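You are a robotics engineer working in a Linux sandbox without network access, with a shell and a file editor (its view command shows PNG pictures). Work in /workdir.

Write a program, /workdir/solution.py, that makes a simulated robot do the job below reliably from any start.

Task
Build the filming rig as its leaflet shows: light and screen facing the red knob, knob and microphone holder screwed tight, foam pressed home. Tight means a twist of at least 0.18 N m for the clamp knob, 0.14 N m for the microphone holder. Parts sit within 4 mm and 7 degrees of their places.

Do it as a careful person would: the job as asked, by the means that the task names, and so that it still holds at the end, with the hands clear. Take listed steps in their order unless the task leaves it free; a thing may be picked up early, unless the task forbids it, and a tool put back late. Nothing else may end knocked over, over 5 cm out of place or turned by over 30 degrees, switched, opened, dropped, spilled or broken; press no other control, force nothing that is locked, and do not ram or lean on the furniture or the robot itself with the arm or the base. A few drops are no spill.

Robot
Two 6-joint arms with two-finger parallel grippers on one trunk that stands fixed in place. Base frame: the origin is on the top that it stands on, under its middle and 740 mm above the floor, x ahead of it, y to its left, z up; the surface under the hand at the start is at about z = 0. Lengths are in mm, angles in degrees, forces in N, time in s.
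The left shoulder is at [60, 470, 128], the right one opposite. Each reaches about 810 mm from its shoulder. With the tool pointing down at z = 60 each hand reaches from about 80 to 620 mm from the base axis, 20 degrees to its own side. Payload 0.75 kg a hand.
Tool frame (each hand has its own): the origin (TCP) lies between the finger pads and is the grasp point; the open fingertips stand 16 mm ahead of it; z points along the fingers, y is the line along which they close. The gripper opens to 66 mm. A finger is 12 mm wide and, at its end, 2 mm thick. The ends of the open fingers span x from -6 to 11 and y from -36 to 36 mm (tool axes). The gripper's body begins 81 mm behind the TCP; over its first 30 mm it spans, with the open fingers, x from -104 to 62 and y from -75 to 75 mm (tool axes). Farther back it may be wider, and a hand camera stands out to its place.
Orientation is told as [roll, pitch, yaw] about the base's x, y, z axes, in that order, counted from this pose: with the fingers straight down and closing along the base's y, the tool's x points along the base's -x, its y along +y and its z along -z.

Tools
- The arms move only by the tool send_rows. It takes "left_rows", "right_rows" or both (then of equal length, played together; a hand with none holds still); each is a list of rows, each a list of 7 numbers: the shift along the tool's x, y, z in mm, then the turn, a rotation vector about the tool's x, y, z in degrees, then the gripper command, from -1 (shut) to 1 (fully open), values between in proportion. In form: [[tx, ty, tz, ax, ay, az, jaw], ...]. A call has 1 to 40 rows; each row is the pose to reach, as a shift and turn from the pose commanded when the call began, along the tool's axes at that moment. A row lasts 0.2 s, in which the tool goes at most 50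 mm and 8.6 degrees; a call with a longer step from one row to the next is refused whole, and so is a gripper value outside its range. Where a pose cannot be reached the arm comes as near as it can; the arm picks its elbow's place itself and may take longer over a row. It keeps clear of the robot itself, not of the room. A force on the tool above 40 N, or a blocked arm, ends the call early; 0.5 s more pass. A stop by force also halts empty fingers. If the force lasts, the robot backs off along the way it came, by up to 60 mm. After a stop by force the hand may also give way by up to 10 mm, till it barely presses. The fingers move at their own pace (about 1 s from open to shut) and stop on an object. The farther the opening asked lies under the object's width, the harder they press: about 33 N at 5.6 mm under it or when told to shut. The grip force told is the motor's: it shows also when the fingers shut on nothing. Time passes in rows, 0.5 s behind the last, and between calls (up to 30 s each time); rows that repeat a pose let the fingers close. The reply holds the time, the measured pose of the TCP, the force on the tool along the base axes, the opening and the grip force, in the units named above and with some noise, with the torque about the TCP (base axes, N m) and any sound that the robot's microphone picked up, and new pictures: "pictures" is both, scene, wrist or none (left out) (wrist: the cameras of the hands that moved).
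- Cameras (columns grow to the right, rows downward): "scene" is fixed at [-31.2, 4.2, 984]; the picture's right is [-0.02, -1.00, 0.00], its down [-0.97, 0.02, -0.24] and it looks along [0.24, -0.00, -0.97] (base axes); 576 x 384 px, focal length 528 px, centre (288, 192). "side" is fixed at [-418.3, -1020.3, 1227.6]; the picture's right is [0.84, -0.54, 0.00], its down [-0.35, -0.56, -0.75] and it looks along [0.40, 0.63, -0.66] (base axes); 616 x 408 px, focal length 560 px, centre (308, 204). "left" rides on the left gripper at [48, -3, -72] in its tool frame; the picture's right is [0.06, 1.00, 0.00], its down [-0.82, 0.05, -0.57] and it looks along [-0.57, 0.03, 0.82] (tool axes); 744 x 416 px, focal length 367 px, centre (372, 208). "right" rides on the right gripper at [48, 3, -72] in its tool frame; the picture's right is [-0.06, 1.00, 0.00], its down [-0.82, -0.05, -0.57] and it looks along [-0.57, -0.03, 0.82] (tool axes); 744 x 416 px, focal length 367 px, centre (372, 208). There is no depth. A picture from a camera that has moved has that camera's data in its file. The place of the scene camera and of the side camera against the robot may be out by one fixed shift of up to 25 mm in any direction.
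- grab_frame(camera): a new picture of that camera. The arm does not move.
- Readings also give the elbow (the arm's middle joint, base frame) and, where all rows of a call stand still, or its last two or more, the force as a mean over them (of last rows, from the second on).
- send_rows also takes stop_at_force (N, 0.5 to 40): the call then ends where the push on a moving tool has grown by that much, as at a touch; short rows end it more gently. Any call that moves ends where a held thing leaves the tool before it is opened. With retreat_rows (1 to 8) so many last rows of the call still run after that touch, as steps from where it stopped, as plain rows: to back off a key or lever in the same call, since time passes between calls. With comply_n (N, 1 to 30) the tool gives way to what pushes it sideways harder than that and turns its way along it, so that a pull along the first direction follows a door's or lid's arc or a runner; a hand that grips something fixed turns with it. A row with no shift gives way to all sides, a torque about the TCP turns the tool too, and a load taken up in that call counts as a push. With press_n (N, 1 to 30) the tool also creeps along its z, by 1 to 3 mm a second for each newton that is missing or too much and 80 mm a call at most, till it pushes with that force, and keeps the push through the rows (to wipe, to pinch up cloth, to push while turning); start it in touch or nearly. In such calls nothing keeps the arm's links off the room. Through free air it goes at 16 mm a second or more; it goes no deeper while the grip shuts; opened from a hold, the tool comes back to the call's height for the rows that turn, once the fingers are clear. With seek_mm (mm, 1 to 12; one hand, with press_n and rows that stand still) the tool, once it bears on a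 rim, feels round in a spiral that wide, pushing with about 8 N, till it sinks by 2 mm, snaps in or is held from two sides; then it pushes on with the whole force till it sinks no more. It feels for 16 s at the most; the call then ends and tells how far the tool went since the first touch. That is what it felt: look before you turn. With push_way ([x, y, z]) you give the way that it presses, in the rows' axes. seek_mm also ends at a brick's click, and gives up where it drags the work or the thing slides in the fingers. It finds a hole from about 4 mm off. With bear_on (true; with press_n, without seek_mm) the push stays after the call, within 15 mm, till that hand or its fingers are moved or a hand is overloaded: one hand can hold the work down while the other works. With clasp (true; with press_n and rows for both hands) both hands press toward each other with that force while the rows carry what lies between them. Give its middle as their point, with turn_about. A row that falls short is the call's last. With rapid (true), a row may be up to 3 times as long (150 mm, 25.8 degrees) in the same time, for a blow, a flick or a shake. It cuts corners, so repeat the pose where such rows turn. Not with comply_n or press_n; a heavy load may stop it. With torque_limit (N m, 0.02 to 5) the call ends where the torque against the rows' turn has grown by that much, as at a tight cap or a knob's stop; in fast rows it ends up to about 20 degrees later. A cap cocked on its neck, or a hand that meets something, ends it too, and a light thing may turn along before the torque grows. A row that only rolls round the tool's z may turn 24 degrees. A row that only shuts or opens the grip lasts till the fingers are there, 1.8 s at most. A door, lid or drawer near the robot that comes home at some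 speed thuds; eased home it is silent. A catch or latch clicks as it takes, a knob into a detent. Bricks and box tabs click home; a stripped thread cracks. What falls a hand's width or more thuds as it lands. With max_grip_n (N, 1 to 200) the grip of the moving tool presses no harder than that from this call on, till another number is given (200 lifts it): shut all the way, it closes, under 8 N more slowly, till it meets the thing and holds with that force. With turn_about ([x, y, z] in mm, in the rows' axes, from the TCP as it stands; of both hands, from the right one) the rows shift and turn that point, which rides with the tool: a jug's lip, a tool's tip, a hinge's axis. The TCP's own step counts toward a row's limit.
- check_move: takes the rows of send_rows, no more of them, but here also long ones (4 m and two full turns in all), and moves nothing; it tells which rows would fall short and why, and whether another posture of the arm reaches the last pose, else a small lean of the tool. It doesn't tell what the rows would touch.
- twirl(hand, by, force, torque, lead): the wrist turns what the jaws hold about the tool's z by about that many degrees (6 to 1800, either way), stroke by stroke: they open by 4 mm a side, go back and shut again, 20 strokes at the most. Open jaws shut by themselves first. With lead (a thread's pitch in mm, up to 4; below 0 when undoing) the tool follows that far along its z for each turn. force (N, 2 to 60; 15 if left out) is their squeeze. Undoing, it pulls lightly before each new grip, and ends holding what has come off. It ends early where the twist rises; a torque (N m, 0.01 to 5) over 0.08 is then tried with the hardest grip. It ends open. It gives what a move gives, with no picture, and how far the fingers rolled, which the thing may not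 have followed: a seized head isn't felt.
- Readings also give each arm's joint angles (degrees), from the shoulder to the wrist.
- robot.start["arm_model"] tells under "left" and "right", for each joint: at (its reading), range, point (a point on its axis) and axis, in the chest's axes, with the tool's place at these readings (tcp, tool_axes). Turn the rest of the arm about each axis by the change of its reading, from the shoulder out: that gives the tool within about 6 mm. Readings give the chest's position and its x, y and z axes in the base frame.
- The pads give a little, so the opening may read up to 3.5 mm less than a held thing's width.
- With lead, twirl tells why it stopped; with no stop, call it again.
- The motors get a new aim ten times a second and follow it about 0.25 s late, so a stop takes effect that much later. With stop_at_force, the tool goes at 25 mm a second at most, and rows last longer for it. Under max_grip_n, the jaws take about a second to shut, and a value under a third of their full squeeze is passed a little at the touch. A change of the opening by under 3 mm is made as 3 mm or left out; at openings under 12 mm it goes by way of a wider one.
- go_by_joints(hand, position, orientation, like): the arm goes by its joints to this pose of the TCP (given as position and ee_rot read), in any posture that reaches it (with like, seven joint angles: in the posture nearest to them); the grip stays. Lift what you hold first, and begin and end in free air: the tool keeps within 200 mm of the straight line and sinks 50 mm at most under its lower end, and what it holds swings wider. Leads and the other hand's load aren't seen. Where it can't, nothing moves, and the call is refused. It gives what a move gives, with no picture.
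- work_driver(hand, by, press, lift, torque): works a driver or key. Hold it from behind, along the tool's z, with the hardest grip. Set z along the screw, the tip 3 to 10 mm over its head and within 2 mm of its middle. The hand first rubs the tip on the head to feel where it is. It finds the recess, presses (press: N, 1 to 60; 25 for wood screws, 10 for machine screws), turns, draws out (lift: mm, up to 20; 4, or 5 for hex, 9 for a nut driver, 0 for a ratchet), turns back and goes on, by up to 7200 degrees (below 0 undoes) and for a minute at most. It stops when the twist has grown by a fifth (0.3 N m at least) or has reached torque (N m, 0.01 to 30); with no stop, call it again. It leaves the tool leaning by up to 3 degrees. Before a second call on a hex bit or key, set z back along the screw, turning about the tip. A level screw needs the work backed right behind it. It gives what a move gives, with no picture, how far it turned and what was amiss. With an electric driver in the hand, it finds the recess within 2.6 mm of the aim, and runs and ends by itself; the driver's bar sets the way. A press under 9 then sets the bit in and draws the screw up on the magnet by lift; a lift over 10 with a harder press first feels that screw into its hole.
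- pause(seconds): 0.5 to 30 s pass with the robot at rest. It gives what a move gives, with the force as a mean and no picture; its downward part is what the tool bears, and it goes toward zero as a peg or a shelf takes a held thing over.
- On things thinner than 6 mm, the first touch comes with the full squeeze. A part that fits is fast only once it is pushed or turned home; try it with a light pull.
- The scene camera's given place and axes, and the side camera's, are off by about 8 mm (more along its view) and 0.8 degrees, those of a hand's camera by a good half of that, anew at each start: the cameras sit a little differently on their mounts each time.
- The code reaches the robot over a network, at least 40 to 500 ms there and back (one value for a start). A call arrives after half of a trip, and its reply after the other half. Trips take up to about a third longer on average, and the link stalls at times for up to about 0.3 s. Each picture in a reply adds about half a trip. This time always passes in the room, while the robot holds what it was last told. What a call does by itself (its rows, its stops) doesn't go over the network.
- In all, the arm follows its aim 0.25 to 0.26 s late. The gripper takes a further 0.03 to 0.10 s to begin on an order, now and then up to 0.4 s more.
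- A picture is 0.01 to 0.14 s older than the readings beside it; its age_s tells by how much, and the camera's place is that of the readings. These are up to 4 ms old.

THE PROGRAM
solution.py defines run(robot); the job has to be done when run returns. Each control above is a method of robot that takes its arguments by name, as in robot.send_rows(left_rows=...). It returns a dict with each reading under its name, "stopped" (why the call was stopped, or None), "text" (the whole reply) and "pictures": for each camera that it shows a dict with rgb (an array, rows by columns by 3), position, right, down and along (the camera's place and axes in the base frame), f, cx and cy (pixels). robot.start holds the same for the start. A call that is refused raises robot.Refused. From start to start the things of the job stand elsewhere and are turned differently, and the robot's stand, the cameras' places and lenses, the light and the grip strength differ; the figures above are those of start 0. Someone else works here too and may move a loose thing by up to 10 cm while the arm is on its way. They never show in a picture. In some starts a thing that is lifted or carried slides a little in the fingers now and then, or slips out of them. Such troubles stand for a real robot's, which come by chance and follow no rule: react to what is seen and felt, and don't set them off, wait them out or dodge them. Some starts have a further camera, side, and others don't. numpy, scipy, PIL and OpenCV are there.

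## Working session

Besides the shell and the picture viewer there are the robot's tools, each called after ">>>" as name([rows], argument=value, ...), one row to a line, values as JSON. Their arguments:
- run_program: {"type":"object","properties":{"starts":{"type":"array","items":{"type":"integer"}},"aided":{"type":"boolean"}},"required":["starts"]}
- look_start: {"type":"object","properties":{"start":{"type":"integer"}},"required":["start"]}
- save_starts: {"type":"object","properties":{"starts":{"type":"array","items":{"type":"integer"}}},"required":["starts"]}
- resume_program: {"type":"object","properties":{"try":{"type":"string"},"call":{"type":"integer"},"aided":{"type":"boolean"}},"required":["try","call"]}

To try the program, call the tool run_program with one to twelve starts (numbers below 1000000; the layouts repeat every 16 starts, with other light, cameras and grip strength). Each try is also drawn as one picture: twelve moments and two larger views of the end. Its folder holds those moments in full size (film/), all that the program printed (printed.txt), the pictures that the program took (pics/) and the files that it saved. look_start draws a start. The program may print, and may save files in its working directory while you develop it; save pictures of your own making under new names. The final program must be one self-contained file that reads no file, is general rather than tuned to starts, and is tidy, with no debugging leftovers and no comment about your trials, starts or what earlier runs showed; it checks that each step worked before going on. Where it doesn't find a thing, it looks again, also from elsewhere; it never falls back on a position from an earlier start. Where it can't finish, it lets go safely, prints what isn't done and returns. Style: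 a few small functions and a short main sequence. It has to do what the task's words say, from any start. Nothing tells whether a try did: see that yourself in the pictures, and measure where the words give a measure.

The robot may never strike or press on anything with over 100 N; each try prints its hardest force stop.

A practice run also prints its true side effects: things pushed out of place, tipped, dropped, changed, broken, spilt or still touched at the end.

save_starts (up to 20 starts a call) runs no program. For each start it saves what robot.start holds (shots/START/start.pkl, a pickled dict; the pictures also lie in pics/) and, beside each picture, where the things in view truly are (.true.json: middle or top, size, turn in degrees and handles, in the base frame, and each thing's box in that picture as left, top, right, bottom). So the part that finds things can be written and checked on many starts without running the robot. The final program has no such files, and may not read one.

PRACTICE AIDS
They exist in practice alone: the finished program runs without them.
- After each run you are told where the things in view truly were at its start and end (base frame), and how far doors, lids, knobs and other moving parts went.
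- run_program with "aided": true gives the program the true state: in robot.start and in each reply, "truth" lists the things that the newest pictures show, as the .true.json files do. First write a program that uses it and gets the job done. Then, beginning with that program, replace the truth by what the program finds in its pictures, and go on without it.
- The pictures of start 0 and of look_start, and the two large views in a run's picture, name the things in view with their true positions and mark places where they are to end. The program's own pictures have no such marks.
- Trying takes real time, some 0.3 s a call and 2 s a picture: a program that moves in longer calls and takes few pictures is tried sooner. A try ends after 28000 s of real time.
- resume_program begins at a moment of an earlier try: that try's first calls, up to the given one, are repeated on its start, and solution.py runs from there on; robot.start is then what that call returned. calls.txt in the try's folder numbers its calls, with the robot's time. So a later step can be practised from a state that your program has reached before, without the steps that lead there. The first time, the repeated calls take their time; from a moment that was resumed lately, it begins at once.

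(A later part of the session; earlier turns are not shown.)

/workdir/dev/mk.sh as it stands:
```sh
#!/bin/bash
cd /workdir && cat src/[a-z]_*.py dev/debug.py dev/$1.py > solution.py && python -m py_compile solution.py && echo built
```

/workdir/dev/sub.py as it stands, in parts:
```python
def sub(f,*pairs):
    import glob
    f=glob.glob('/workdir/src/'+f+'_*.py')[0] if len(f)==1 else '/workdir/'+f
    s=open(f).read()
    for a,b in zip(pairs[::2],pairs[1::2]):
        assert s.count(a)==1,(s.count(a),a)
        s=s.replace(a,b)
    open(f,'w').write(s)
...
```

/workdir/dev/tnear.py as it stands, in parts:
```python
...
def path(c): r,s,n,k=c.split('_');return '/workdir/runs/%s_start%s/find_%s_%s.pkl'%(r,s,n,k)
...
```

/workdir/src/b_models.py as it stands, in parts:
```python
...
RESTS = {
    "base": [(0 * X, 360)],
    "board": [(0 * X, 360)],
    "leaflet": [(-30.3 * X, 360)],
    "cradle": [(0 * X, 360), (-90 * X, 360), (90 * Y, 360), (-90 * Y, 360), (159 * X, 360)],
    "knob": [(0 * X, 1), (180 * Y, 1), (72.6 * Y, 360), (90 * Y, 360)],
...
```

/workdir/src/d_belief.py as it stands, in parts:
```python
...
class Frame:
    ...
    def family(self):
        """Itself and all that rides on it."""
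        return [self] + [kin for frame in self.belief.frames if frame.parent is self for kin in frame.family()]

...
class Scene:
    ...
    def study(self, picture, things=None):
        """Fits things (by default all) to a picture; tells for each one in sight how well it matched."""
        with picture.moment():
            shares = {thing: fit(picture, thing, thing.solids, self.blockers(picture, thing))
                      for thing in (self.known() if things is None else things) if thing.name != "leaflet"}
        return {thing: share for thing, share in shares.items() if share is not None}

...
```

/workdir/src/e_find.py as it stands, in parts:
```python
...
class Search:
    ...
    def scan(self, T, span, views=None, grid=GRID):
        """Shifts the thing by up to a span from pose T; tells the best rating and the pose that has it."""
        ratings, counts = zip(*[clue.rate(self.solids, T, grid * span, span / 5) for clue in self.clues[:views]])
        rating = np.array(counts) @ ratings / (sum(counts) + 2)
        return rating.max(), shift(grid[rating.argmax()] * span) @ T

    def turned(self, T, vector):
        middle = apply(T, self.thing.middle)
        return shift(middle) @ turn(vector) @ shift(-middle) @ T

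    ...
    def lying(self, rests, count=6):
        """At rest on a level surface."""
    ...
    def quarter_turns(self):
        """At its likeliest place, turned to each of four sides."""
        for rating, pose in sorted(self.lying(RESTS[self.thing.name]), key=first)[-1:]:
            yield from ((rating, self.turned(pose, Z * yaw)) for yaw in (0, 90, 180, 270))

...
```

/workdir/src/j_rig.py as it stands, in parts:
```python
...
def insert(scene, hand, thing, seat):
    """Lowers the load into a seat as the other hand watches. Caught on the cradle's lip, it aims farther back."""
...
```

```bash
cd /workdir && cat src/h_look.py src/b_models.py && cat dev/r4.py
```

```text
# ---------------------------------------------------------------- looking round

ROUND = [(280, 270, -90, 0), (150, 160, -10, 0), (370, 190, -170, -10), (270, -20, 90, -28), (330, 240, -110, 22),
         (200, 380, 0, 0)]
LOOSE = ("foam", "knob", "cradle", "microphone", "holder")


def park(scene, hand):
    if np.abs(hand.arm.q - parking(hand)).max() > 6:
        travel(scene, hand, parking(hand))
        hand.arm.reset_aim()


def wake(scene):
    """Takes the hands out of the way and learns from the fingers how their cameras sit."""
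    for hand in scene.hands:
        hand.arm.follow([hand.arm.q + [0, -12, 0, 0, 8, 0], parking(hand)])
        hand.arm.reset_aim()
        for opening in (20, WIDEST):
            hand.arm.grip(opening)
            fit(scene.take(hand.camera), hand, hand.solids, [], 0.4)


def look_from(scene, hand, q):
    """A list with the picture from a posture, empty if there is no way to it."""
    with contextlib.suppress(NoWay):
        travel(scene, hand, q, None if scene.loads(hand) else WIDEST)
        picture = scene.take(hand.camera)
        scene.study(picture)
        return [picture]
    return []


def look_round(scene):
    """Pictures of the whole table from both hands."""
    pictures = []
    for hand in scene.hands:
        park(scene, scene.other(hand))
        for x, y, yaw, lean in ROUND:
            q = hand.joints_for(upright(x, y * SIDE[hand.name], 320, yaw * SIDE[hand.name], lean))
            if spare_range(q) > 0 and Room(scene, hand).clearance(q) > 25:
                pictures += look_from(scene, hand, q)
        park(scene, hand)
    return pictures


def look_about(scene, point, height):
    """Pictures of one place from above a height, from sides as different as the hands can reach."""
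    pictures = []
    for hand in scene.hands:
        park(scene, scene.other(hand))
        postures = viewpoints(scene, hand, point, (height + 30, height + 110))
        eyes = (hand.pose_at(postures) @ hand.camera.local)[:, :3, 3] if len(postures) else np.zeros((0, 3))
        novelty = np.where(eyes[:, 2] > height, 1000 - norm(eyes - point, axis=1), 0)
        for _ in range(3):
            if novelty.max(initial=0) > 90:
                pictures += look_from(scene, hand, postures[novelty.argmax()])
                novelty = np.minimum(novelty, norm(eyes - eyes[novelty.argmax()], axis=1))
        park(scene, hand)
    return pictures


def adopt(scene, thing, pictures, rounds, spread, least=0.7):
    """Fits a thing to the pictures in round after round of rated poses, till one convinces.

    The filter keeps the best fit, provided that it scores enough; tells whether it did.
    """
    before = thing.belief.save()
    fits = [(least, before)]
    for poses in rounds:
        for rating, pose in [found for found in poses if found[0] > 0.25]:
            thing.put(scene.table, pose, spread, shift(apply(pose, thing.middle)))
            shares = [share for picture in pictures for share in scene.study(picture, [thing]).values()]
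            fits.append((0.3 * rating + sum(shares) / (len(shares) + 0.5), thing.belief.save()))
            thing.belief.restore(before)
        if max(fits, key=first)[0] > (0.97 if thing.name in SEATS else 0.88):
            break
    thing.belief.restore(max(fits, key=first)[1])
    Dev.pics = {}  # DEV
    log("refound", thing.name, np.array([t[0] for t in fits[1:]]), thing.centre(), thing.pose()[2, :3], Dev.truth.get(thing.name, {}).get("centre"))  # DEV
    return thing.parent is not None


def find_near(scene, thing, point, least):
    """Looks closely round a point; tells whether the thing is there."""
    for hand in scene.hands:
        with contextlib.suppress(NoWay):
            park(scene, hand)
    thing.parent = None
    pictures = look_about(scene, point * [1, 1, 0], 380 if thing.radius > 90 else 270)
    pictures += [scene.take(camera) for camera in scene.cameras]
    search = Search(scene, thing, pictures, point)
    if thing.name not in SEATS:
        return adopt(scene, thing, pictures, [search.quarter_turns()], (3, 3, 0.2, 0, 0, 3))
    rounds = itertools.chain(search.seated(), search.lying(RESTS[thing.name])), search.leaning()
    found = adopt(scene, thing, pictures, rounds, (3, 3, 2, 4, 4, 3), least)
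    if found and thing.name in MARKS:
        right_way_round(thing, search.clues)
    return found


def find_again(scene, thing):
    """Looks for a thing and for what it stood on: first round the place where it was last, then everywhere."""
    if thing.parent in (scene.base, scene.board):
        find_again(scene, thing.parent)
    if thing.parent and find_near(scene, thing, thing.centre(), 0.85):
        return
    search = Search(scene, thing, look_round(scene) + [scene.take(camera) for camera in scene.cameras])
    likely = sorted([*search.seated(), *search.lying(RESTS[thing.name], 15)], key=first, reverse=True)[:3]
    if not any(find_near(scene, thing, apply(pose, thing.middle), 0.78) for rating, pose in likely if rating > 0.3):
        raise Setback(f"the {thing.name} can't be found")


def take_stock(scene):
    """Finds the things on the table.

    The pictures agree only after base and board are fitted to them, so these are sought in one picture at a time.
    """
    wake(scene)
    pictures = [scene.take(camera) for camera in scene.cameras] + look_round(scene)
    for name, seat in STORED.items():
        scene.things[name].put(scene.board, seat.pose, (0.5, 0.5, 0.3, 1, 1, 1))
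    for thing in scene.base, scene.board:
        rounds = (Search(scene, thing, [picture]).quarter_turns() for picture in pictures)
        if not (thing.parent or adopt(scene, thing, pictures, rounds, (60, 60, 0, 0, 0, 6))):
            raise Setback(f"the {thing.name} can't be found")
    for picture in pictures:
        scene.study(picture, scene.board.family()[1:])
    leaflet = scene.things["leaflet"]
    rating, pose = max(Search(scene, leaflet, pictures).lying(RESTS["leaflet"]), key=first, default=(0, None))
    log("find leaflet", rating)  # DEV
    if rating > 0.45:
        leaflet.put(scene.table, pose, np.zeros(6))
    for thing in (scene.things[name] for name in LOOSE):
        search = Search(scene, thing, pictures)
        adopt(scene, thing, pictures, (search.lying([rest]) for rest in RESTS[thing.name]), (3, 3, 0.2, 0, 0, 3), 0.8)
    return True


def vagueness(scene, hand, q, thing, pose, bodies):
    """By about how many mm a hand's picture from a posture would leave the pose of a thing in doubt."""
    view = Picture(scene.robot.start["pictures"][hand.name], hand.camera, q)
    T = inv(view.pose()) @ pose
    view.robot = [(OPEN_FINGERS, inv(hand.camera.local), 1.0, np.inf), (bodies, inv(view.pose()), 3.0, np.inf)]
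    J = edge_rates(view, T, outline(view, thing.solids, T, scene.blockers(view, thing), 12))
    return np.sqrt(np.diag(np.linalg.inv(J.T @ J + 0.05 * np.eye(6))) @ [1, 1, 1, 0.5, 0.5, 0])


def vantages(scene, hand, thing, stages):
    """Takes an idle hand to one good view of a thing after another. A stage is a pose of it and what hides it then."""
    postures = viewpoints(scene, hand, apply(stages[0][0], 0.4 * thing.middle), (170, 220, 290), [b for _, b in stages])
    views = []
    for q in postures[::len(postures) // 70 + 1]:
        doubt = sum(vagueness(scene, hand, q, thing, pose, [body]) for pose, body in stages) / len(stages)
        views.append((doubt + np.abs(q - hand.arm.q).max() / 900, q))
    tried = []
    for doubt, q in sorted(views, key=first):
        eye = hand.pose_at(q)[:3, 3]
        if len(tried) < 3 and all(norm(eye - other) > 70 for other in tried):
            tried.append(eye)
            log("vantage", hand.name, len(postures), doubt, eye)  # DEV
            try:
                travel(scene, hand, q, WIDEST)
            except NoWay:
                continue
            yield hand.camera


# ---------------------------------------------------------------- the things and the robot's body

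def square(half, x=0, y=0):
    return (x - half, x + half), (y - half, y + half)


DECK, HUB = 16, 98 * Z
SOLIDS = {
    "base": [Box((-125, 125), (-80, 80), (0.7, DECK), 3.5),
             Box(*square(12.4, -30, 48), (DECK, 44.1), wall=2.5),
             Placed(Round([(3, DECK), (3, 34)]), shift(-30, -52, 0)),
             Placed(Round([(3, DECK), (3, 26)]), shift(92, 0, 0)),
             Faint((-59, -56), (-55, 5), (DECK, 18.9)),
             Faint((-4, -1), (-55, 5), (DECK, 18.9))],
    "board": [Box(*square(95), (0, 12), 2),
              Box(*square(14, 50, -65), (12, 34)),
              Box((-40, 40), (5.2, 13), (12, 27)),
              Box((-40, 40), (-13, -5.2), (12, 27)),
              Box(*square(8, 0, 65), (12, 40)),
              Placed(Round([(14.5, 12), (14.5, 34)], [(14.5, 12), (14.5, 34), (10.5, 34)]), shift(-45, -62, 0))],
    "leaflet": [Box((-210, 210), (0, 3), (0, 305), 1), Faint((-205, 205), (4, 150), (2, 295))],
    "cradle": [Box((-25, 25), (-16.5, 61.7), (0, 6)),
               Box((-25, 25), (41.5, 44.5), (5, 20)),
               Box((-24.8, 24.8), (43, 46.5), (5, 18)),
               Box((-25, 25), (58.7, 61.7), (5, 34)),
               Box((-24.8, 24.8), (56.7, 60), (5, 32)),
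               Round([(3.55, 0), (3.55, 6)])],
    "knob": [Round([(8.8, 0), (8.8, 15)]),
             Round([(13.5, 15), (13.5, 26)], [(13.5, 15), (13.5, 26), (3, 26)])],
    "holder": [Round([(11.75, 0), (11.75, 41.3)], [(11.75, 0), (3, 0)]),
               Round([(14.5, 41.3), (14.5, 64)], [(14.5, 41.3), (14.5, 64), (10.5, 62.5)], 10.9)],
    "post": [Box(*square(7.8), (0, 95))],
    "ring": [Placed(Round([(72.5, -10), (72.5, 10)], [(r, y) for r in (72.5, 49.6) for y in (-10, -6, 10)], 49.6),
                    shift(HUB) @ turn(X * -90)),
             Box(*square(11.9), (0, 28))],
    "phone": [Box((-72, 72), (-4.5, 4.5), (0, 70), 3.3)],
    "microphone": [Round([(10, 0), (10, 58.5)], [(10, 0)]),
                   Round([(17, 58.5), (17, 61.5)]),
                   Round([(13, 61.5), (13, 76)], [(13, 61.5)]),
                   Dome(13, 76, 89)],
    "foam": [Round([(21, 0), (21, 25.5)], [(21, 0)]), Dome(21, 25.5, 42)],
}

ROUND_PARTS = ("knob", "holder", "microphone", "foam")

# A part's place on base or board, what takes it, and how far above that place it first meets it and rests unfastened.
Seat = collections.namedtuple("Seat", "pose host entry rest")
SEATS = {
    "cradle": Seat(shift(-30, -52, DECK), "base", 18, 0),
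    "knob": Seat(shift(-30, -52, DECK + 6), "base", 12, 6),
    "holder": Seat(shift(92, 0, DECK), "base", 10, 4),
    "post": Seat(shift(-30, 48, DECK), "base", 28.3, 0),
    "ring": Seat(shift(-30, 48, DECK + 73), "post", 22, 0),
    "phone": Seat(shift(-30, -0.4, DECK + 6), "cradle", 28, 0),
    "microphone": Seat(shift(92, 0, DECK + 40), "holder", 24, 0),
    "foam": Seat(shift(92, 0, DECK + 102), "microphone", 27, 4),
}
STORED = {
    "post": Seat(shift(50, -65, 12), "board", 22, 0),
    "ring": Seat(shift(0, 65, 18), "board", 22, 0),
    "phone": Seat(shift(0, 0, 12), "board", 15, 0),
}
TIGHT = {"knob": 0.18, "holder": 0.14}

# The ways a thing may rest, usual ones first: its tilt as a rotation vector, and the turn after which it looks alike.
RESTS = {
    "base": [(0 * X, 360)],
    "board": [(0 * X, 360)],
    "leaflet": [(-30.3 * X, 360)],
    "cradle": [(0 * X, 360), (-90 * X, 360), (90 * Y, 360), (-90 * Y, 360), (159 * X, 360)],
    "knob": [(0 * X, 1), (180 * Y, 1), (72.6 * Y, 360), (90 * Y, 360)],
    "holder": [(86 * Y, 360), (0 * X, 1), (180 * Y, 1)],
    "post": [(90 * Y, 180), (0 * X, 90)],
    "ring": [(90 * X, 360), (-90 * X, 360), (0 * X, 360)],
    "phone": [(90 * X, 180)],
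    "microphone": [(0 * X, 1), (83.3 * Y, 360)],
    "foam": [(0 * X, 1), (90 * Y, 360)],
}

# Colours against the table's, as ranges of log(red / green), log(blue / green) and log(brightness).
METAL, BLACK = ((-0.25, -0.04), (0.06, 0.35), (-0.9, 1)), ((-0.4, 0.3), (-0.4, 0.45), (-4, -0.9))
MIRRORED = ((-0.2, 0.05), (-0.08, 0.2), (-1.2, -0.35))
RED, PINK = ((0.4, 2), (-0.3, 0.3), (-2, 0.3)), ((0.14, 0.4), (0.15, 0.4), (-0.8, 0.5))
COLOURS = {
    "base": [((-0.22, -0.07), (0.15, 0.32), (-1, -0.03))],
    "board": [((0.08, 0.32), (-0.27, 0.06), (-1.2, -0.1))],
    "leaflet": [((-0.2, -0.04), (0.05, 0.21), (-0.7, 0.4))],
    "cradle": [((-0.18, -0.02), (0.05, 0.25), (-0.15, 1))],
    "knob": [RED],
    "holder": [METAL, MIRRORED],
    "post": [METAL, MIRRORED],
    "ring": [METAL, BLACK],
    "phone": [PINK, METAL, BLACK],
    "microphone": [METAL, BLACK],
    "foam": [((-1.2, -0.3), (0.4, 1.2), (-2, 0.3))],
}

# For things with the same outline after a half turn: the axes of such turns, and coloured spots that tell the sides.
MARKS = {
    "ring": ([Z], [(HUB + 61 * spoke + y * Y, [colour])
                   for spoke in (X, Z, -X) for y, colour in ((-10, METAL), (10, BLACK))]),
    "phone": ([Z, X, Y], [((0, 4.5, 50), [PINK]), ((58, 4.5, 14), [PINK]), ((-58, 4.5, 56), [METAL, BLACK]),
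                          ((0, -4.5, 50), [METAL, BLACK]), ((62.5, -4.5, 35), [RED]), ((-66, -4.5, 35), [BLACK])]),
}

WIDEST = 66.0
FINGER = np.array([[8.6, 0, 15.4], [-1.2, 0, 15.5], [8.6, 1.85, 15.4], [-1.2, 1.85, 15.5],
                   [19, 5.1, -36], [-19.8, 5.1, -36], [19, 24.5, -36], [-19.8, 24.5, -36]])
KNUCKLE = np.array(list(itertools.product((-25, 25), (5, 28), (-38, -81))), float)
FINGER_BALLS = np.vstack([rod(a, b, 0.5, 11) for a, b in zip(FINGER[:4], FINGER[4:])]
                         + [rod((x, 16, -44), (x, 16, -60), 12.5, 2) for x in (-13, 13)])
HAND_BALLS = np.vstack([rod((x, -64, -82), (x, 64, -82), 13, 9) for x in (-15, 15)]
                       + [rod((-5, 0, -112), (0, 0, -200), 33, 4), rod((36, 0, -80), (53, 0, -79), 10, 2)]
                       + [rod((-88, y, -105), (-62, y, -115), 21, 2) for y in (-9, 9)])
STAND = np.vstack([rod((0, 0, 5), (0, 0, 20), 58, 2), rod((0, 0, 70), (-110, 0, 620), 36, 20)]
                  + [rod((60, y, -30), (60, y, 30), r, n) for y in (-470, 470) for r, n in ((115, 1), (85, 2))])


def finger_solids(gap):
    solids = []
    for side in (1, -1):
        c, knuckle = [(corners + Y * gap / 2) * [1, side, 1] for corners in (FINGER, KNUCKLE)]
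        solids += [Hull(c, [(c[0], c[1]), (c[1], c[5]), (c[2], 0.2 * c[2] + 0.8 * c[6])]), Hull(knuckle)]
    return solids


OPEN_FINGERS = finger_solids(WIDEST)


def finger_balls(gap):
    return np.vstack([(FINGER_BALLS + [0, gap / 2, 0, 0]) * [1, side, 1, 1] for side in (1, -1)])


def report(scene):
    o=[]
    for n,t in scene.things.items():
        T=Dev.truth.get(n)
        if not t.parent: o.append(n+' MISSING')
        elif T:
            e=norm((t.centre()-T['centre'])[:2]);a=0 if n in ROUND_PARTS else abs(wrap(heading(t.pose()[:3,0])-T['yaw']))
            o.append('%s %.0f%s'%(n[:3],e,'/%.0f'%a if a>3 else ''))
    log('STOCK',*o,'cpu %.0f'%time.process_time())
def run(robot):
    robot=Spy(robot);Dev.draw=False;rec=[];old=Scene.take
    def take(self,camera):
        p=old(self,camera);shot=dict(robot.tape[-1][2]['pictures'][camera.name]);shot['rgb']=cv2.imencode('.png',shot['rgb'])[1]
        rec.append((camera.name,shot,[(h.arm.q,h.arm.gap) for h in self.hands]));return p
    Scene.take=take
    try:
        scene=Scene(robot);take_stock(scene);report(scene)
    except Exception: flush();traceback.print_exc(file=__import__('sys').stdout)
    start=dict(robot.start);start['pictures']={n:dict(s,rgb=np.zeros((4,4,3),np.uint8)) for n,s in start['pictures'].items()}
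    pickle.dump((start,rec,Dev.truth),open('stock.pkl','wb'))
    flush();print(' '*3000)
```

```bash
cd /workdir && cat src/d_belief.py
```

```text
# ---------------------------------------------------------------- what is known about where things are

class Belief:
    """A Kalman filter over a tree of frames: error holds a correction on trial, cov its covariance."""

    def __init__(self):
        self.frames, self.error, self.cov = [], np.zeros(0), np.zeros((0, 0))

    def add(self, frame, spread):
        self.frames.append(frame)
        self.error, self.cov = np.pad(self.error, (0, 6)), np.pad(self.cov, (0, 6))
        self.cov[-6:, -6:] = np.diag(np.square(spread))
        return slice(len(self.error) - 6, len(self.error))

    def accept(self):
        for frame in self.frames:
            frame.accept()
        self.error[:] = 0

    def save(self):
        return self.cov.copy(), [dict(vars(frame)) for frame in self.frames]

    def restore(self, saved):
        self.cov = saved[0].copy()
        for frame, state in zip(self.frames, saved[1]):
            vars(frame).update(state)


class Frame:
    """A pose relative to a parent frame, with six error terms in the filter."""

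    def __init__(self, belief, parent, local, spread=(0,) * 6):
        self.belief, self.parent, self.local = belief, parent, local
        self.terms = belief.add(self, spread)

    def step(self):
        return self.local @ twist(self.belief.error[self.terms])

    def accept(self):
        self.local = self.step()

    def own_effect(self):
        return np.eye(6)

    def pose(self):
        return self.parent.pose() @ self.step() if self.parent else self.step()

    def family(self):
        """Itself and all that rides on it."""
        return [self] + [kin for frame in self.belief.frames if frame.parent is self for kin in frame.family()]

    def effect(self):
        """How each error term of the filter moves this frame, in its own axes."""
        A = adjoint(inv(self.step())) @ self.parent.effect() if self.parent else np.zeros((6, len(self.belief.error)))
        A[:, self.terms] = self.own_effect()
        return A

    def effect_against(self, other):
        return self.effect() - adjoint(inv(self.pose()) @ other.pose()) @ other.effect()

    def loosen(self, spread, about=None):
        """Adds doubt along and round the axes of a pose (by default its own)."""
        B = (np.eye(6) if about is None else adjoint(inv(self.pose()) @ about)) * spread
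        self.belief.cov[self.terms, self.terms] += B @ B.T

    def attach(self, parent):
        """From now on it rides with another frame."""
        F = np.eye(len(self.belief.error))
        F[self.terms] = self.effect_against(parent)
        self.belief.cov = F @ self.belief.cov @ F.T
        self.parent, self.local = parent, inv(parent.pose()) @ self.pose()

    def rebase(self, T):
        """Moves the frame's axes by T while the thing itself stays."""
        F = np.eye(len(self.belief.error))
        F[self.terms, self.terms] = adjoint(inv(T))
        self.local, self.belief.cov = self.local @ T, F @ self.belief.cov @ F.T

    def put(self, parent, local, spread, about=None):
        """Forgets what was known of it and starts anew."""
        self.parent, self.local = parent, local
        self.belief.cov[self.terms], self.belief.cov[:, self.terms] = 0, 0
        self.loosen(spread, about)

    def tell(self, rows, misses, spread):
        """Takes in that this frame's twist in its parent, times rows, equals misses."""
        cov = self.belief.cov
        A = np.zeros((len(rows), len(cov)))
        A[:, self.terms] = rows
        gain = cov @ A.T @ np.linalg.inv(A @ cov @ A.T + np.diag(np.square(spread)))
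        self.belief.error[:] = gain @ misses
        self.belief.cov = cov - gain @ A @ cov
        self.belief.accept()


class Thing(Frame):
    """A part of the rig or another thing on the table; without a parent, its place isn't known."""

    def __init__(self, belief, name):
        super().__init__(belief, None, np.eye(4))
        self.name, self.fast = name, False
        self.skin = np.vstack([points for solid in self.solids for eye in ([900, 0, 0], [0, 900, 0], [40, 40, 900])
                               for points, _, _ in solid.edges(np.array(eye, float), 12)])
        self.skin = np.unique(self.skin.round(1), axis=0)
        self.middle = (self.skin.min(0) + self.skin.max(0)) / 2
        self.radius = norm(self.skin - self.middle, axis=1).max() + 5

    @property
    def solids(self):
        """Its shape; the foam is as thin as the fingers press it."""
        if self.name != "foam" or not isinstance(self.parent, Hand):
            return SOLIDS[self.name]
        squash, closing = np.clip((41.4 - self.parent.arm.gap) / 42, 0, 0.5), self.local[1] * [1, 1, 0, 0]
        return [Placed(solid, np.eye(4) - squash * np.outer(closing, closing)) for solid in SOLIDS[self.name]]

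    def centre(self):
        return apply(self.pose(), self.middle)


class Camera(Frame):
    def __init__(self, name, *frame):
        super().__init__(*frame)
        self.name = name


class Hand(Frame):
    """The true tool frame of an arm: its error terms are the offsets of the joints' readings."""

    def __init__(self, table, arm):
        self.arm, self.name, self.offsets, self.seen_at = arm, arm.name, np.zeros(6), arm.q
        mount = Frame(table.belief, table, arm.shoulder, (6, 6, 1.5, 0.1, 0.1, 0))
        super().__init__(table.belief, mount, None, (0.8, 0.6, 0.6, 2, 1.8, 1.8))
        eye = shift(48, -3 * SIDE[arm.name], -72) @ turn(Z * (90 - 3.44 * SIDE[arm.name])) @ turn(X * -35.1)
        self.camera = Camera(arm.name, table.belief, self, eye, (3, 3, 7, 0.3, 0.3, 0.3))

    @property
    def solids(self):
        return finger_solids(self.arm.gap)

    def step(self):
        return forward(self.arm.q + self.offsets + self.belief.error[self.terms])[0]

    def accept(self):
        self.offsets = self.offsets + self.belief.error[self.terms]

    def own_effect(self):
        q = self.arm.q + self.offsets
        return untwist(inv(forward(q)[0]) @ forward(q + 0.01 * np.eye(6))[0]).T / 0.01

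    def age(self):
        """The offsets wander a little as the posture changes."""
        self.loosen(np.array([1, 1, 1, 2, 2, 2]) * 0.004 * np.sqrt(np.abs(self.arm.q - self.seen_at).max()))
        self.seen_at = self.arm.q

    def pose_at(self, q):
        return self.parent.pose() @ forward(q + self.offsets)[0]

    def joints_for(self, T):
        return backward(inv(self.parent.pose()) @ T) - self.offsets

    def balls(self, q, gap):
        """Centres (for each set of joint angles) and radii of the balls that make up fingers, hand and arm."""
        T, elbow = forward(np.atleast_2d(q) + self.offsets)
        own = np.vstack([finger_balls(gap), HAND_BALLS])
        wrist, share = T[:, :3, 3] - TOOL * T[:, :3, 2], np.linspace(0.15, 1, 7)[:, None]
        centres = np.hstack([apply(T, own[:, :3]), wrist[:, None] + share * (elbow - wrist)[:, None],
                             share[2:] * elbow[:, None]])
        return apply(self.parent.pose(), centres), np.r_[own[:, 3], np.full(12, 36)]

    def body(self, q=None, gap=None):
        centres, radii = self.balls(self.arm.q if q is None else q, self.arm.gap if gap is None else gap)
        return Balls(np.c_[centres[0], radii])


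# ---------------------------------------------------------------- fitting outlines to pictures

WAYS, MATCH = 8, 0.5


class Picture:
    """A picture and its edges; robot lists the parts of the robot that may hide something in it."""

    def __init__(self, shot, camera, q):
        self.camera, self.q, self.robot = camera, q, []
        self.f, self.middle = shot["f"], np.array([shot["cx"], shot["cy"]]) - 0.5
        self.rgb = shot["rgb"].astype(np.float32)
        self.size = np.array(self.rgb.shape[1::-1])

    def pose(self):
        """Where the camera was, by all that is known now."""
        return self.camera.pose() if self.q is None else self.camera.parent.pose_at(self.q) @ self.camera.local

    @contextlib.contextmanager
    def moment(self):
        """For a while, the hand that took it counts as standing where it stood then."""
        postures = {} if self.q is None else {self.camera.parent.arm: self.camera.parent.arm.q}
        for arm in postures:
            arm.q = self.q
        yield
        for arm, q in postures.items():
            arm.q = q

    def project(self, points):
        return points[..., :2] / np.maximum(points[..., 2:], 1) * self.f + self.middle

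    def holds(self, points, border=4):
        uv = self.project(points)
        return (points[..., 2] > 20) & np.all((uv > border) & (uv < self.size - 1 - border), -1)

    def normals(self, points, ways):
        return unit(self.project(points + 0.1 * ways) - self.project(points))[..., ::-1] * [1, -1]

    def pixels(self, uv):
        at = np.clip(uv + 0.5, 0, self.size - 1).astype(int)
        return at[..., 1], at[..., 0]

    def sample(self, uv):
        uv = uv.astype(np.float32)
        return cv2.remap(self.rgb, uv[..., 0], uv[..., 1], cv2.INTER_LINEAR, borderMode=cv2.BORDER_REPLICATE)

    def nearest_edges(self, uv, normals, reach):
        """Along each normal, the offset of the likeliest edge and how clear it is (0 to 1)."""
        s = np.arange(-reach - 1, reach + 1.1, 0.5)
        line = uv[:, None] + normals[:, None] * s[:, None]
        profile = sum(self.sample(line + k * normals[:, None, ::-1] * [1, -1]) for k in (-1.5, 0, 1.5)) / 3
        slope = norm(profile[:, 2:] - profile[:, :-2], axis=2)
        before, here, after, s = slope[:, :-2], slope[:, 1:-1], slope[:, 2:], s[2:-2]
        strength = here / (0.03 * norm(profile[:, 2:-2], axis=2) + 2)
        peak = (here >= before) & (here > after) & (strength > 0.6)
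        best = np.arange(len(uv)), (peak * np.minimum(strength, 4) ** 1.5 * np.exp(-2 * (s / reach) ** 2)).argmax(1)
        offset = s + 0.25 * (before - after) / np.minimum(before - 2 * here + after, -1e-6)
        return offset[best] * peak[best], np.minimum(strength[best] / 1.6, 1) * peak[best]

    def edge_distances(self):
        """For faint and for clear edges, and for each direction, every pixel's distance to such an edge."""
        smooth = np.log(cv2.GaussianBlur(self.rgb, (0, 0), 0.9) + 38)
        gx, gy = [(cv2.Sobel(smooth, -1, k, 1 - k) * 1000).astype(np.int16) for k in (1, 0)]
        doubled = ((gx + 1j * gy) ** 2).sum(2)
        way = np.angle(doubled) / (2 * np.pi) * WAYS
        maps = np.empty((WAYS,) + way.shape + (2,), np.uint8)
        for level, least in enumerate((130, 350)):
            edges = cv2.Canny(gx, gy, 0.7 * least, least, L2gradient=True) > 0
            for k in range(WAYS):
                others = ~(edges & (np.abs(wrap(way - k, WAYS)) < 0.95))
                distance = cv2.distanceTransform(others.astype(np.uint8), cv2.DIST_L2, 3)
                maps[k, ..., level] = np.minimum(distance + 0.4, 255)
        return maps

    def closeness(self, uv, normals, slack):
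        """How near (0 to 1) each pixel lies to an edge of the same direction."""
        way = np.round(heading(normals) / 180 * WAYS).astype(int) % WAYS
        return np.clip(1.15 - self.edge_distances[(way, *self.pixels(uv))] / np.float32(slack), 0, 1).mean(-1)


def in_sight(picture, points, blockers):
    """Which points (camera axes) show. Each blocker is: solids, their pose, a margin and a radius round that pose."""
    seen, rays = picture.holds(points), unit(points)
    for solids, pose, margin, radius in blockers:
        near = pose[:3, 3] @ pose[:3, 3] - (rays @ pose[:3, 3]) ** 2 < radius ** 2
        back = inv(pose)
        for solid in solids:
            open_to = near & seen
            if open_to.any():
                seen[open_to] = ~solid.hides(apply(back, points[open_to]), back[:3, 3], margin)
    return seen


def outline(picture, solids, T, blockers, spacing=4.0):
    """The edge points of solids at pose T (camera axes) that are in sight: places, directions and ways out."""
    eye = inv(T)[:3, 3]
    pieces = [piece for solid in solids
              for piece in solid.edges(eye, max(norm(eye - solid.middle), 60) / picture.f * 0.7 * spacing)]
    edge = np.stack([np.vstack(column) for column in zip(*pieces)])
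    gaps = norm(np.diff(picture.project(apply(T, edge[0])), axis=0, prepend=0), axis=1)
    edge = edge[:, np.diff(np.cumsum(np.minimum(gaps, spacing)) // (0.85 * spacing), prepend=0) > 0]
    return edge[:, in_sight(picture, apply(T, edge[0]), [(solids, T, -0.15, np.inf), *blockers])]


def pixel_rates(picture, T, points):
    """How the points' pixels move as the frame T that carries them is twisted."""
    p = apply(T, points)
    by_place = np.concatenate([np.zeros((len(p), 2, 2)) + np.eye(2), -p[:, :2, None] / p[:, 2:, None]], 2)
    by_shift = by_place * (picture.f / p[:, 2:, None]) @ T[:3, :3]
    return np.concatenate([by_shift, np.radians(np.cross(points[:, None], by_shift))], 2)


def edge_rates(picture, T, edge):
    """The same for the points of an outline, across their edges."""
    normals = picture.normals(apply(T, edge[0]), edge[1] @ T[:3, :3].T)
    return np.einsum("ni,nij->nj", normals, pixel_rates(picture, T, edge[0]))


def leverage(J):
    """Weights that let the few edge points which tell of some movement count against the many that don't."""
    H = J.T @ J
    return np.sqrt((J @ np.linalg.inv(H + 4 * np.trace(H[:3, :3]) / len(J) * np.eye(6)) * J).sum(1))


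def rough_twist(picture, T, edge, doubt):
    """Searches the doubt about a pose for the twist that lays the outline best on the picture's edges."""
    total = np.cumsum(leverage(edge_rates(picture, T, edge)))
    points, ways, _ = edge[:, np.searchsorted(total, np.linspace(0, total[-1], min(len(total), 160)))]
    sizes, axes = np.linalg.eigh(doubt)
    root = axes * np.sqrt(np.maximum(sizes, 0))
    rates = pixel_rates(picture, T, points).reshape(-1, 6) @ root
    _, spreads, modes = np.linalg.svd(rates / np.sqrt(len(points)), full_matrices=False)
    uv, normals = picture.project(apply(T, points)), picture.normals(apply(T, points), ways @ T[:3, :3].T)
    best, width = np.zeros((1, 6)), 1.5 * spreads[0]
    while width > 1.5:
        tries = best[random.integers(len(best), size=1500)]
        tries = np.vstack([best, tries + random.normal(size=tries.shape) * np.minimum(width / (spreads + 1e-6), 1.3)
                           * (spreads > 0.15 * width)])
        width /= 2
        moved = uv + (tries @ modes @ rates.T).reshape(len(tries), -1, 2)
        score = picture.closeness(moved, normals, max(0.8 * width, 2.5)).mean(1)
        best = tries[np.argsort(0.004 * (tries ** 2).sum(1) - score)[:40]]
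    return root @ (best[0] @ modes)


def fit(picture, thing, solids, blockers, least=MATCH):
    """Lays the outline of a thing's solids on a picture; if at least that share lies on edges, it tells the filter.

    Returns the share, or None where too little of the thing is in sight.
    """
    belief, camera = thing.belief, picture.camera
    T = inv(camera.pose()) @ thing.pose()
    edge = outline(picture, solids, T, blockers)
    if len(edge[0]) < 14:
        return None
    A = thing.effect_against(camera)
    doubt = A @ belief.cov @ A.T
    floor = np.diag(np.square([0.06 + 0.0006 * norm(T[:3, 3])] * 3 + [0.06] * 3))
    ray = inv(T)[:3, 3] - edge[0].mean(0)
    floor[:3, :3] += np.outer(ray, ray) * 0.04 / (np.cross(edge[0], unit(ray)).var(0).sum() + 25)
    shows = np.array([1, 1, 1, 1, 1, thing.name not in ROUND_PARTS])
    rough = rough_twist(picture, T, edge, doubt * np.outer(shows, shows))
    belief.error[:] = belief.cov @ A.T @ np.linalg.solve(doubt + floor, rough)
    leeway, zoom = np.zeros(6), np.clip(picture.f / norm(ray) / 2.2, 1, 2)
    for reach in (5, 4, 3, 2, 2):
        A = thing.effect_against(camera)
        doubt, moved = A @ belief.cov @ A.T + floor, A @ belief.error + leeway
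        T = inv(camera.pose()) @ thing.pose() @ twist(leeway)
        if reach == 3 or (reach == 5 and rough.any()):
            edge = outline(picture, solids, T, blockers)
            if len(edge[0]) < 14:
                belief.error[:] = 0
                return None
        points = apply(T, edge[0])
        normals = picture.normals(points, edge[1] @ T[:3, :3].T)
        offsets, clear = picture.nearest_edges(picture.project(points), normals, round(reach * zoom))
        J, left = edge_rates(picture, T, edge), offsets
        for _ in range(4):
            weight = clear / (1 + (3 * left / reach / zoom) ** 2) ** 2 * min(1.0, 12 / np.sqrt(len(J)))
            H = J.T @ (J * weight[:, None])
            pull = np.linalg.solve(np.eye(6) + H @ doubt, J.T @ (weight * offsets) + H @ moved)
            left = offsets - J @ (doubt @ pull - moved)
        belief.error[:], leeway = belief.cov @ A.T @ pull, floor @ pull
    share = np.average(clear * (np.abs(left) < 1.2 * zoom), weights=(0.4 + 0.6 * edge[2].any(1)) * leverage(J))
    surprise = pull @ doubt @ pull
    note(picture, thing, points, clear * (np.abs(left) < 1.2 * zoom), share, surprise)  # DEV
    share -= max(surprise - 25, 0) / 100
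    if share >= least:
        gain = belief.cov @ A.T
        shrink = gain @ np.linalg.solve(np.eye(6) + H @ doubt, H) @ gain.T
        belief.cov = belief.cov - (shrink + shrink.T) / 2
        belief.accept()
    belief.error[:] = 0
    return share


def camera_pose(shot):
    T = shift(shot["position"])
    T[:3, :3] = Rotation.from_matrix(np.transpose([shot["right"], shot["down"], shot["along"]])).as_matrix()
    return T


class Scene:
    """The robot and the things on its table."""

    def __init__(self, robot):
        self.robot, belief = robot, Belief()
        self.table = Frame(belief, None, np.eye(4))
        self.hands = [Hand(self.table, Arm(robot, name)) for name in SIDE]
        self.cameras = [Camera(name, belief, self.table, camera_pose(shot), (14, 14, 18, 0.8, 0.8, 0.8))
                        for name, shot in robot.start["pictures"].items() if name not in SIDE]
        self.things = {name: Thing(belief, name) for name in SOLIDS}
        self.base, self.board = self.things["base"], self.things["board"]

    def known(self):
        return [frame for frame in self.table.family() if isinstance(frame, Thing)]

    def loads(self, *hands):
        return [thing for thing in self.things.values() if thing.parent in hands]

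    def other(self, hand):
        return self.hands[hand is self.hands[0]]

    def jolt(self, by=1.5):
        """After a touch, base and board may have shifted a little."""
        for thing in self.base, self.board:
            thing.loosen((by, by, 0, 0, 0, 0.6 * by))

    def blockers(self, picture, *apart):
        """All that may hide something in a picture."""
        back = inv(picture.pose())
        things = [(thing.solids, back @ thing.pose(), -0.4, thing.radius + norm(thing.middle))
                  for thing in self.known() if thing not in apart]
        return [*picture.robot, ([Balls(STAND)], back, 0.0, np.inf), *things]

    def take(self, camera):
        shot = self.robot.grab_frame(camera=camera.name)["pictures"][camera.name]
        picture, back = Picture(shot, camera, camera.parent.arm.q if camera.name in SIDE else None), inv(camera.pose())
        for hand in self.hands:
            hand.age()
            picture.robot.append((hand.solids, back @ hand.pose(), 1.0, 110))
            if camera is not hand.camera:
                picture.robot.append(([hand.body()], back, 3.0, np.inf))
        return picture

    def study(self, picture, things=None):
        """Fits things (by default all) to a picture; tells for each one in sight how well it matched."""
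        with picture.moment():
            shares = {thing: fit(picture, thing, thing.solids, self.blockers(picture, thing))
                      for thing in (self.known() if things is None else things) if thing.name != "leaflet"}
        return {thing: share for thing, share in shares.items() if share is not None}

    def study_socket(self, picture, ring):
        """The ring may turn about its own axis in the fingers, which nothing but its socket shows."""
        before = ring.belief.save()
        was = ring.pose()  # DEV
        ring.loosen((0, 0, 0, 0, 3, 0), ring.pose() @ shift(HUB))
        if (fit(picture, ring, ring.solids[1:], self.blockers(picture)) or 0) < 0.72:
            ring.belief.restore(before)
        log("  socket", untwist(inv(was) @ ring.pose())[4])  # DEV

    def measure(self, thing, cameras, spread, about=None):
        """Looks at a thing that may have moved by a spread, or by several times that, and keeps the best fit.

        Tells how well each thing in sight matched, in the picture where it matched best.
        """
        pictures, belief = [self.take(camera) for camera in cameras], thing.belief
        shares = [self.study(picture, [other for other in self.known() if other is not thing]) for picture in pictures]
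        before, trials = belief.save(), []
        for scale, ordered in itertools.product((0.4, 1, 3, 7), itertools.permutations(pictures)):
            belief.restore(before)
            thing.loosen(scale * np.array(spread), about)
            own = [self.study(picture, [thing]) for picture in ordered]
            found = [share[thing] for share in own if share]
            trials.append((sum(found) - 0.012 * scale, own, belief.save()))
            if min(found, default=1) > 0.93:
                break
        _, own, after = max(trials, key=first)
        belief.restore(after)
        noted(pictures, thing, trials)  # DEV
        for picture in pictures:
            if thing.name == "ring" and thing.parent is self.other(picture.camera.parent):
                self.study_socket(picture, thing)
        return {seen: max(share.get(seen, 0) for share in shares + own) for seen in set().union(*shares, *own)}
```

```bash
cd /workdir && cat dev/sub.py && cat dev/off2.py && python - <<'E'
import sys;sys.path.insert(0,'dev')
from sub import *
sub('h',"for share in scene.study(picture, [thing]).values()]","for share in scene.study(picture, thing.family()).values()]",
"""    for picture in pictures:
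        scene.study(picture, scene.board.family()[1:])
""","")
sub('e',"""        for rating, pose in sorted(self.lying(RESTS[self.thing.name]), key=first)[-1:]:
            yield from ((rating, self.turned(pose, Z * yaw)) for yaw in (0, 90, 180, 270))""",
"""        for _, pose in sorted(self.lying(RESTS[self.thing.name]), key=first)[-1:]:
            yield from (self.scan(self.turned(pose, Z * yaw), 3) for yaw in (0, 90, 180, 270))""")
E
time V=1 python dev/tstock.py 053_
```

```text
def sub(f,*pairs):
    import glob
    f=glob.glob('/workdir/src/'+f+'_*.py')[0] if len(f)==1 else '/workdir/'+f
    s=open(f).read()
    for a,b in zip(pairs[::2],pairs[1::2]):
        assert s.count(a)==1,(s.count(a),a)
        s=s.replace(a,b)
    open(f,'w').write(s)
def redo(f,head,new):
    """replace the def/class starting with head up to the next one of the same indent"""
    import glob,re
    f=glob.glob('/workdir/src/'+f+'_*.py')[0] if len(f)==1 else '/workdir/'+f
    L=open(f).read().split('\n');I=[i for i,l in enumerate(L) if l.lstrip().startswith(head)];assert len(I)==1,(head,I)
    i=I[0];ind=len(L[i])-len(L[i].lstrip());j=i+1
    while j<len(L) and (not L[j].strip() or len(L[j])-len(L[j].lstrip())>ind or L[j].strip() in('}',']',')')): j+=1
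    while not L[j-1].strip(): j-=1
    L[i:j]=new.strip('\n').split('\n') if new else []
    open(f,'w').write('\n'.join(L))
import glob
exec(''.join(open(f).read() for f in sorted(glob.glob('/workdir/src/[a-z]_*.py'))+['/workdir/dev/debug.py']))
Dev.draw=False
class Un(pickle.Unpickler):
    def persistent_load(s,n): return globals()[n]
def load(f):
    scene,thing,P,seats,truth=Un(open(f,'rb')).load();Dev.truth=truth;Dev.scene=scene
    for p in P: p.rgb=p.rgb.astype(np.float32)
    return scene,thing,P,seats
[0 0s]     spot base [196.4  -75.26  21.7 ] [ 0.   0.  86.4] 0.43
[0 0s]     spot base [402.34 254.21  21.7 ] [  0.     0.   -74.04] 0.24
[0 0s]     spot base [ 652.59 -192.47   21.7 ] [  -0.     -0.   -174.36] 0.47
[0 0s]     spot base [-16.01 621.8   21.7 ] [ 0.    0.   76.44] 0.31
[0 0s]     spot base [642.01 562.34  21.7 ] [  0.     0.   113.04] 0.12
[0 0s]     spot base [243.2  -28.93  21.7 ] [  0.    0.  176.4] 0.59
[0 0s] refound base [0.67 0.68 1.09 0.84] [239.02 -29.33  21.7 ] [0. 0. 1.] [234.0, -31.0, 22.0]
[0 0s]     spot board [423.76 247.53  20.  ] [  0.   0. -69.] 0.49
[0 0s] refound board [1.09 0.77] [412.   238.44  20.  ] [0. 0. 1.] [407.0, 237.0, 20.0]
[0 0s]     spot leaflet [ 589.25 -127.67  131.88] [-23.53  24.13 -89.1 ] 0.81
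[0 0s] find leaflet 0.81
[0 0s]     spot foam [ 419.78 -312.54   21.  ] [0. 0. 0.] 0.75
[0 0s] refound foam [1.11] [ 419.98 -312.4    21.01] [0. 0. 1.] [415.0, -313.0, 21.0]
[0 0s]     spot knob [ 113.5 -256.5   13. ] [0. 0. 0.] 0.72
[0 0s] refound knob [1.11] [ 113.36 -256.37   12.89] [0. 0. 1.] [108.0, -256.0, 13.0]
[0 0s]     spot cradle [ 310.2  -421.42   17.  ] [ 0.    0.   45.96] 0.67
[0 0s] refound cradle [1.08] [ 310.45 -421.34   16.94] [0. 0. 1.] [305.0, -421.0, 17.0]
[0 0s]     spot microphone [443.72 271.11  56.35] [0. 0. 0.] 0.16
[0 0s]     spot microphone [233.13 204.77  44.35] [0. 0. 0.] 0.74
[0 0s] refound microphone [1.16] [233.04 204.92  44.45] [0. 0. 1.] [229.0, 204.0, 45.0]
[0 0s]     spot holder [ 313.78 -407.14   14.  ] [-100.97   35.16  108.28] 0.32
[0 0s]     spot holder [ 389.8  -171.19   14.  ] [-93.87  43.33 100.66] 0.62
[0 0s] refound holder [0.56 1.07] [ 389.85 -171.26   13.94] [-1.    0.    0.07] [385.0, -171.0, 14.0]
[0 0s] STOCK bas 5 boa 5 lea 12 cra 5 kno 5 hol 5 pos 4 rin 5 pho 5 mic 4 foa 5 cpu 14

real	0m14.718s
user	0m14.298s
sys	0m0.369s
```

```bash
cd /workdir && dev/mk.sh r4
```

```text
built
```

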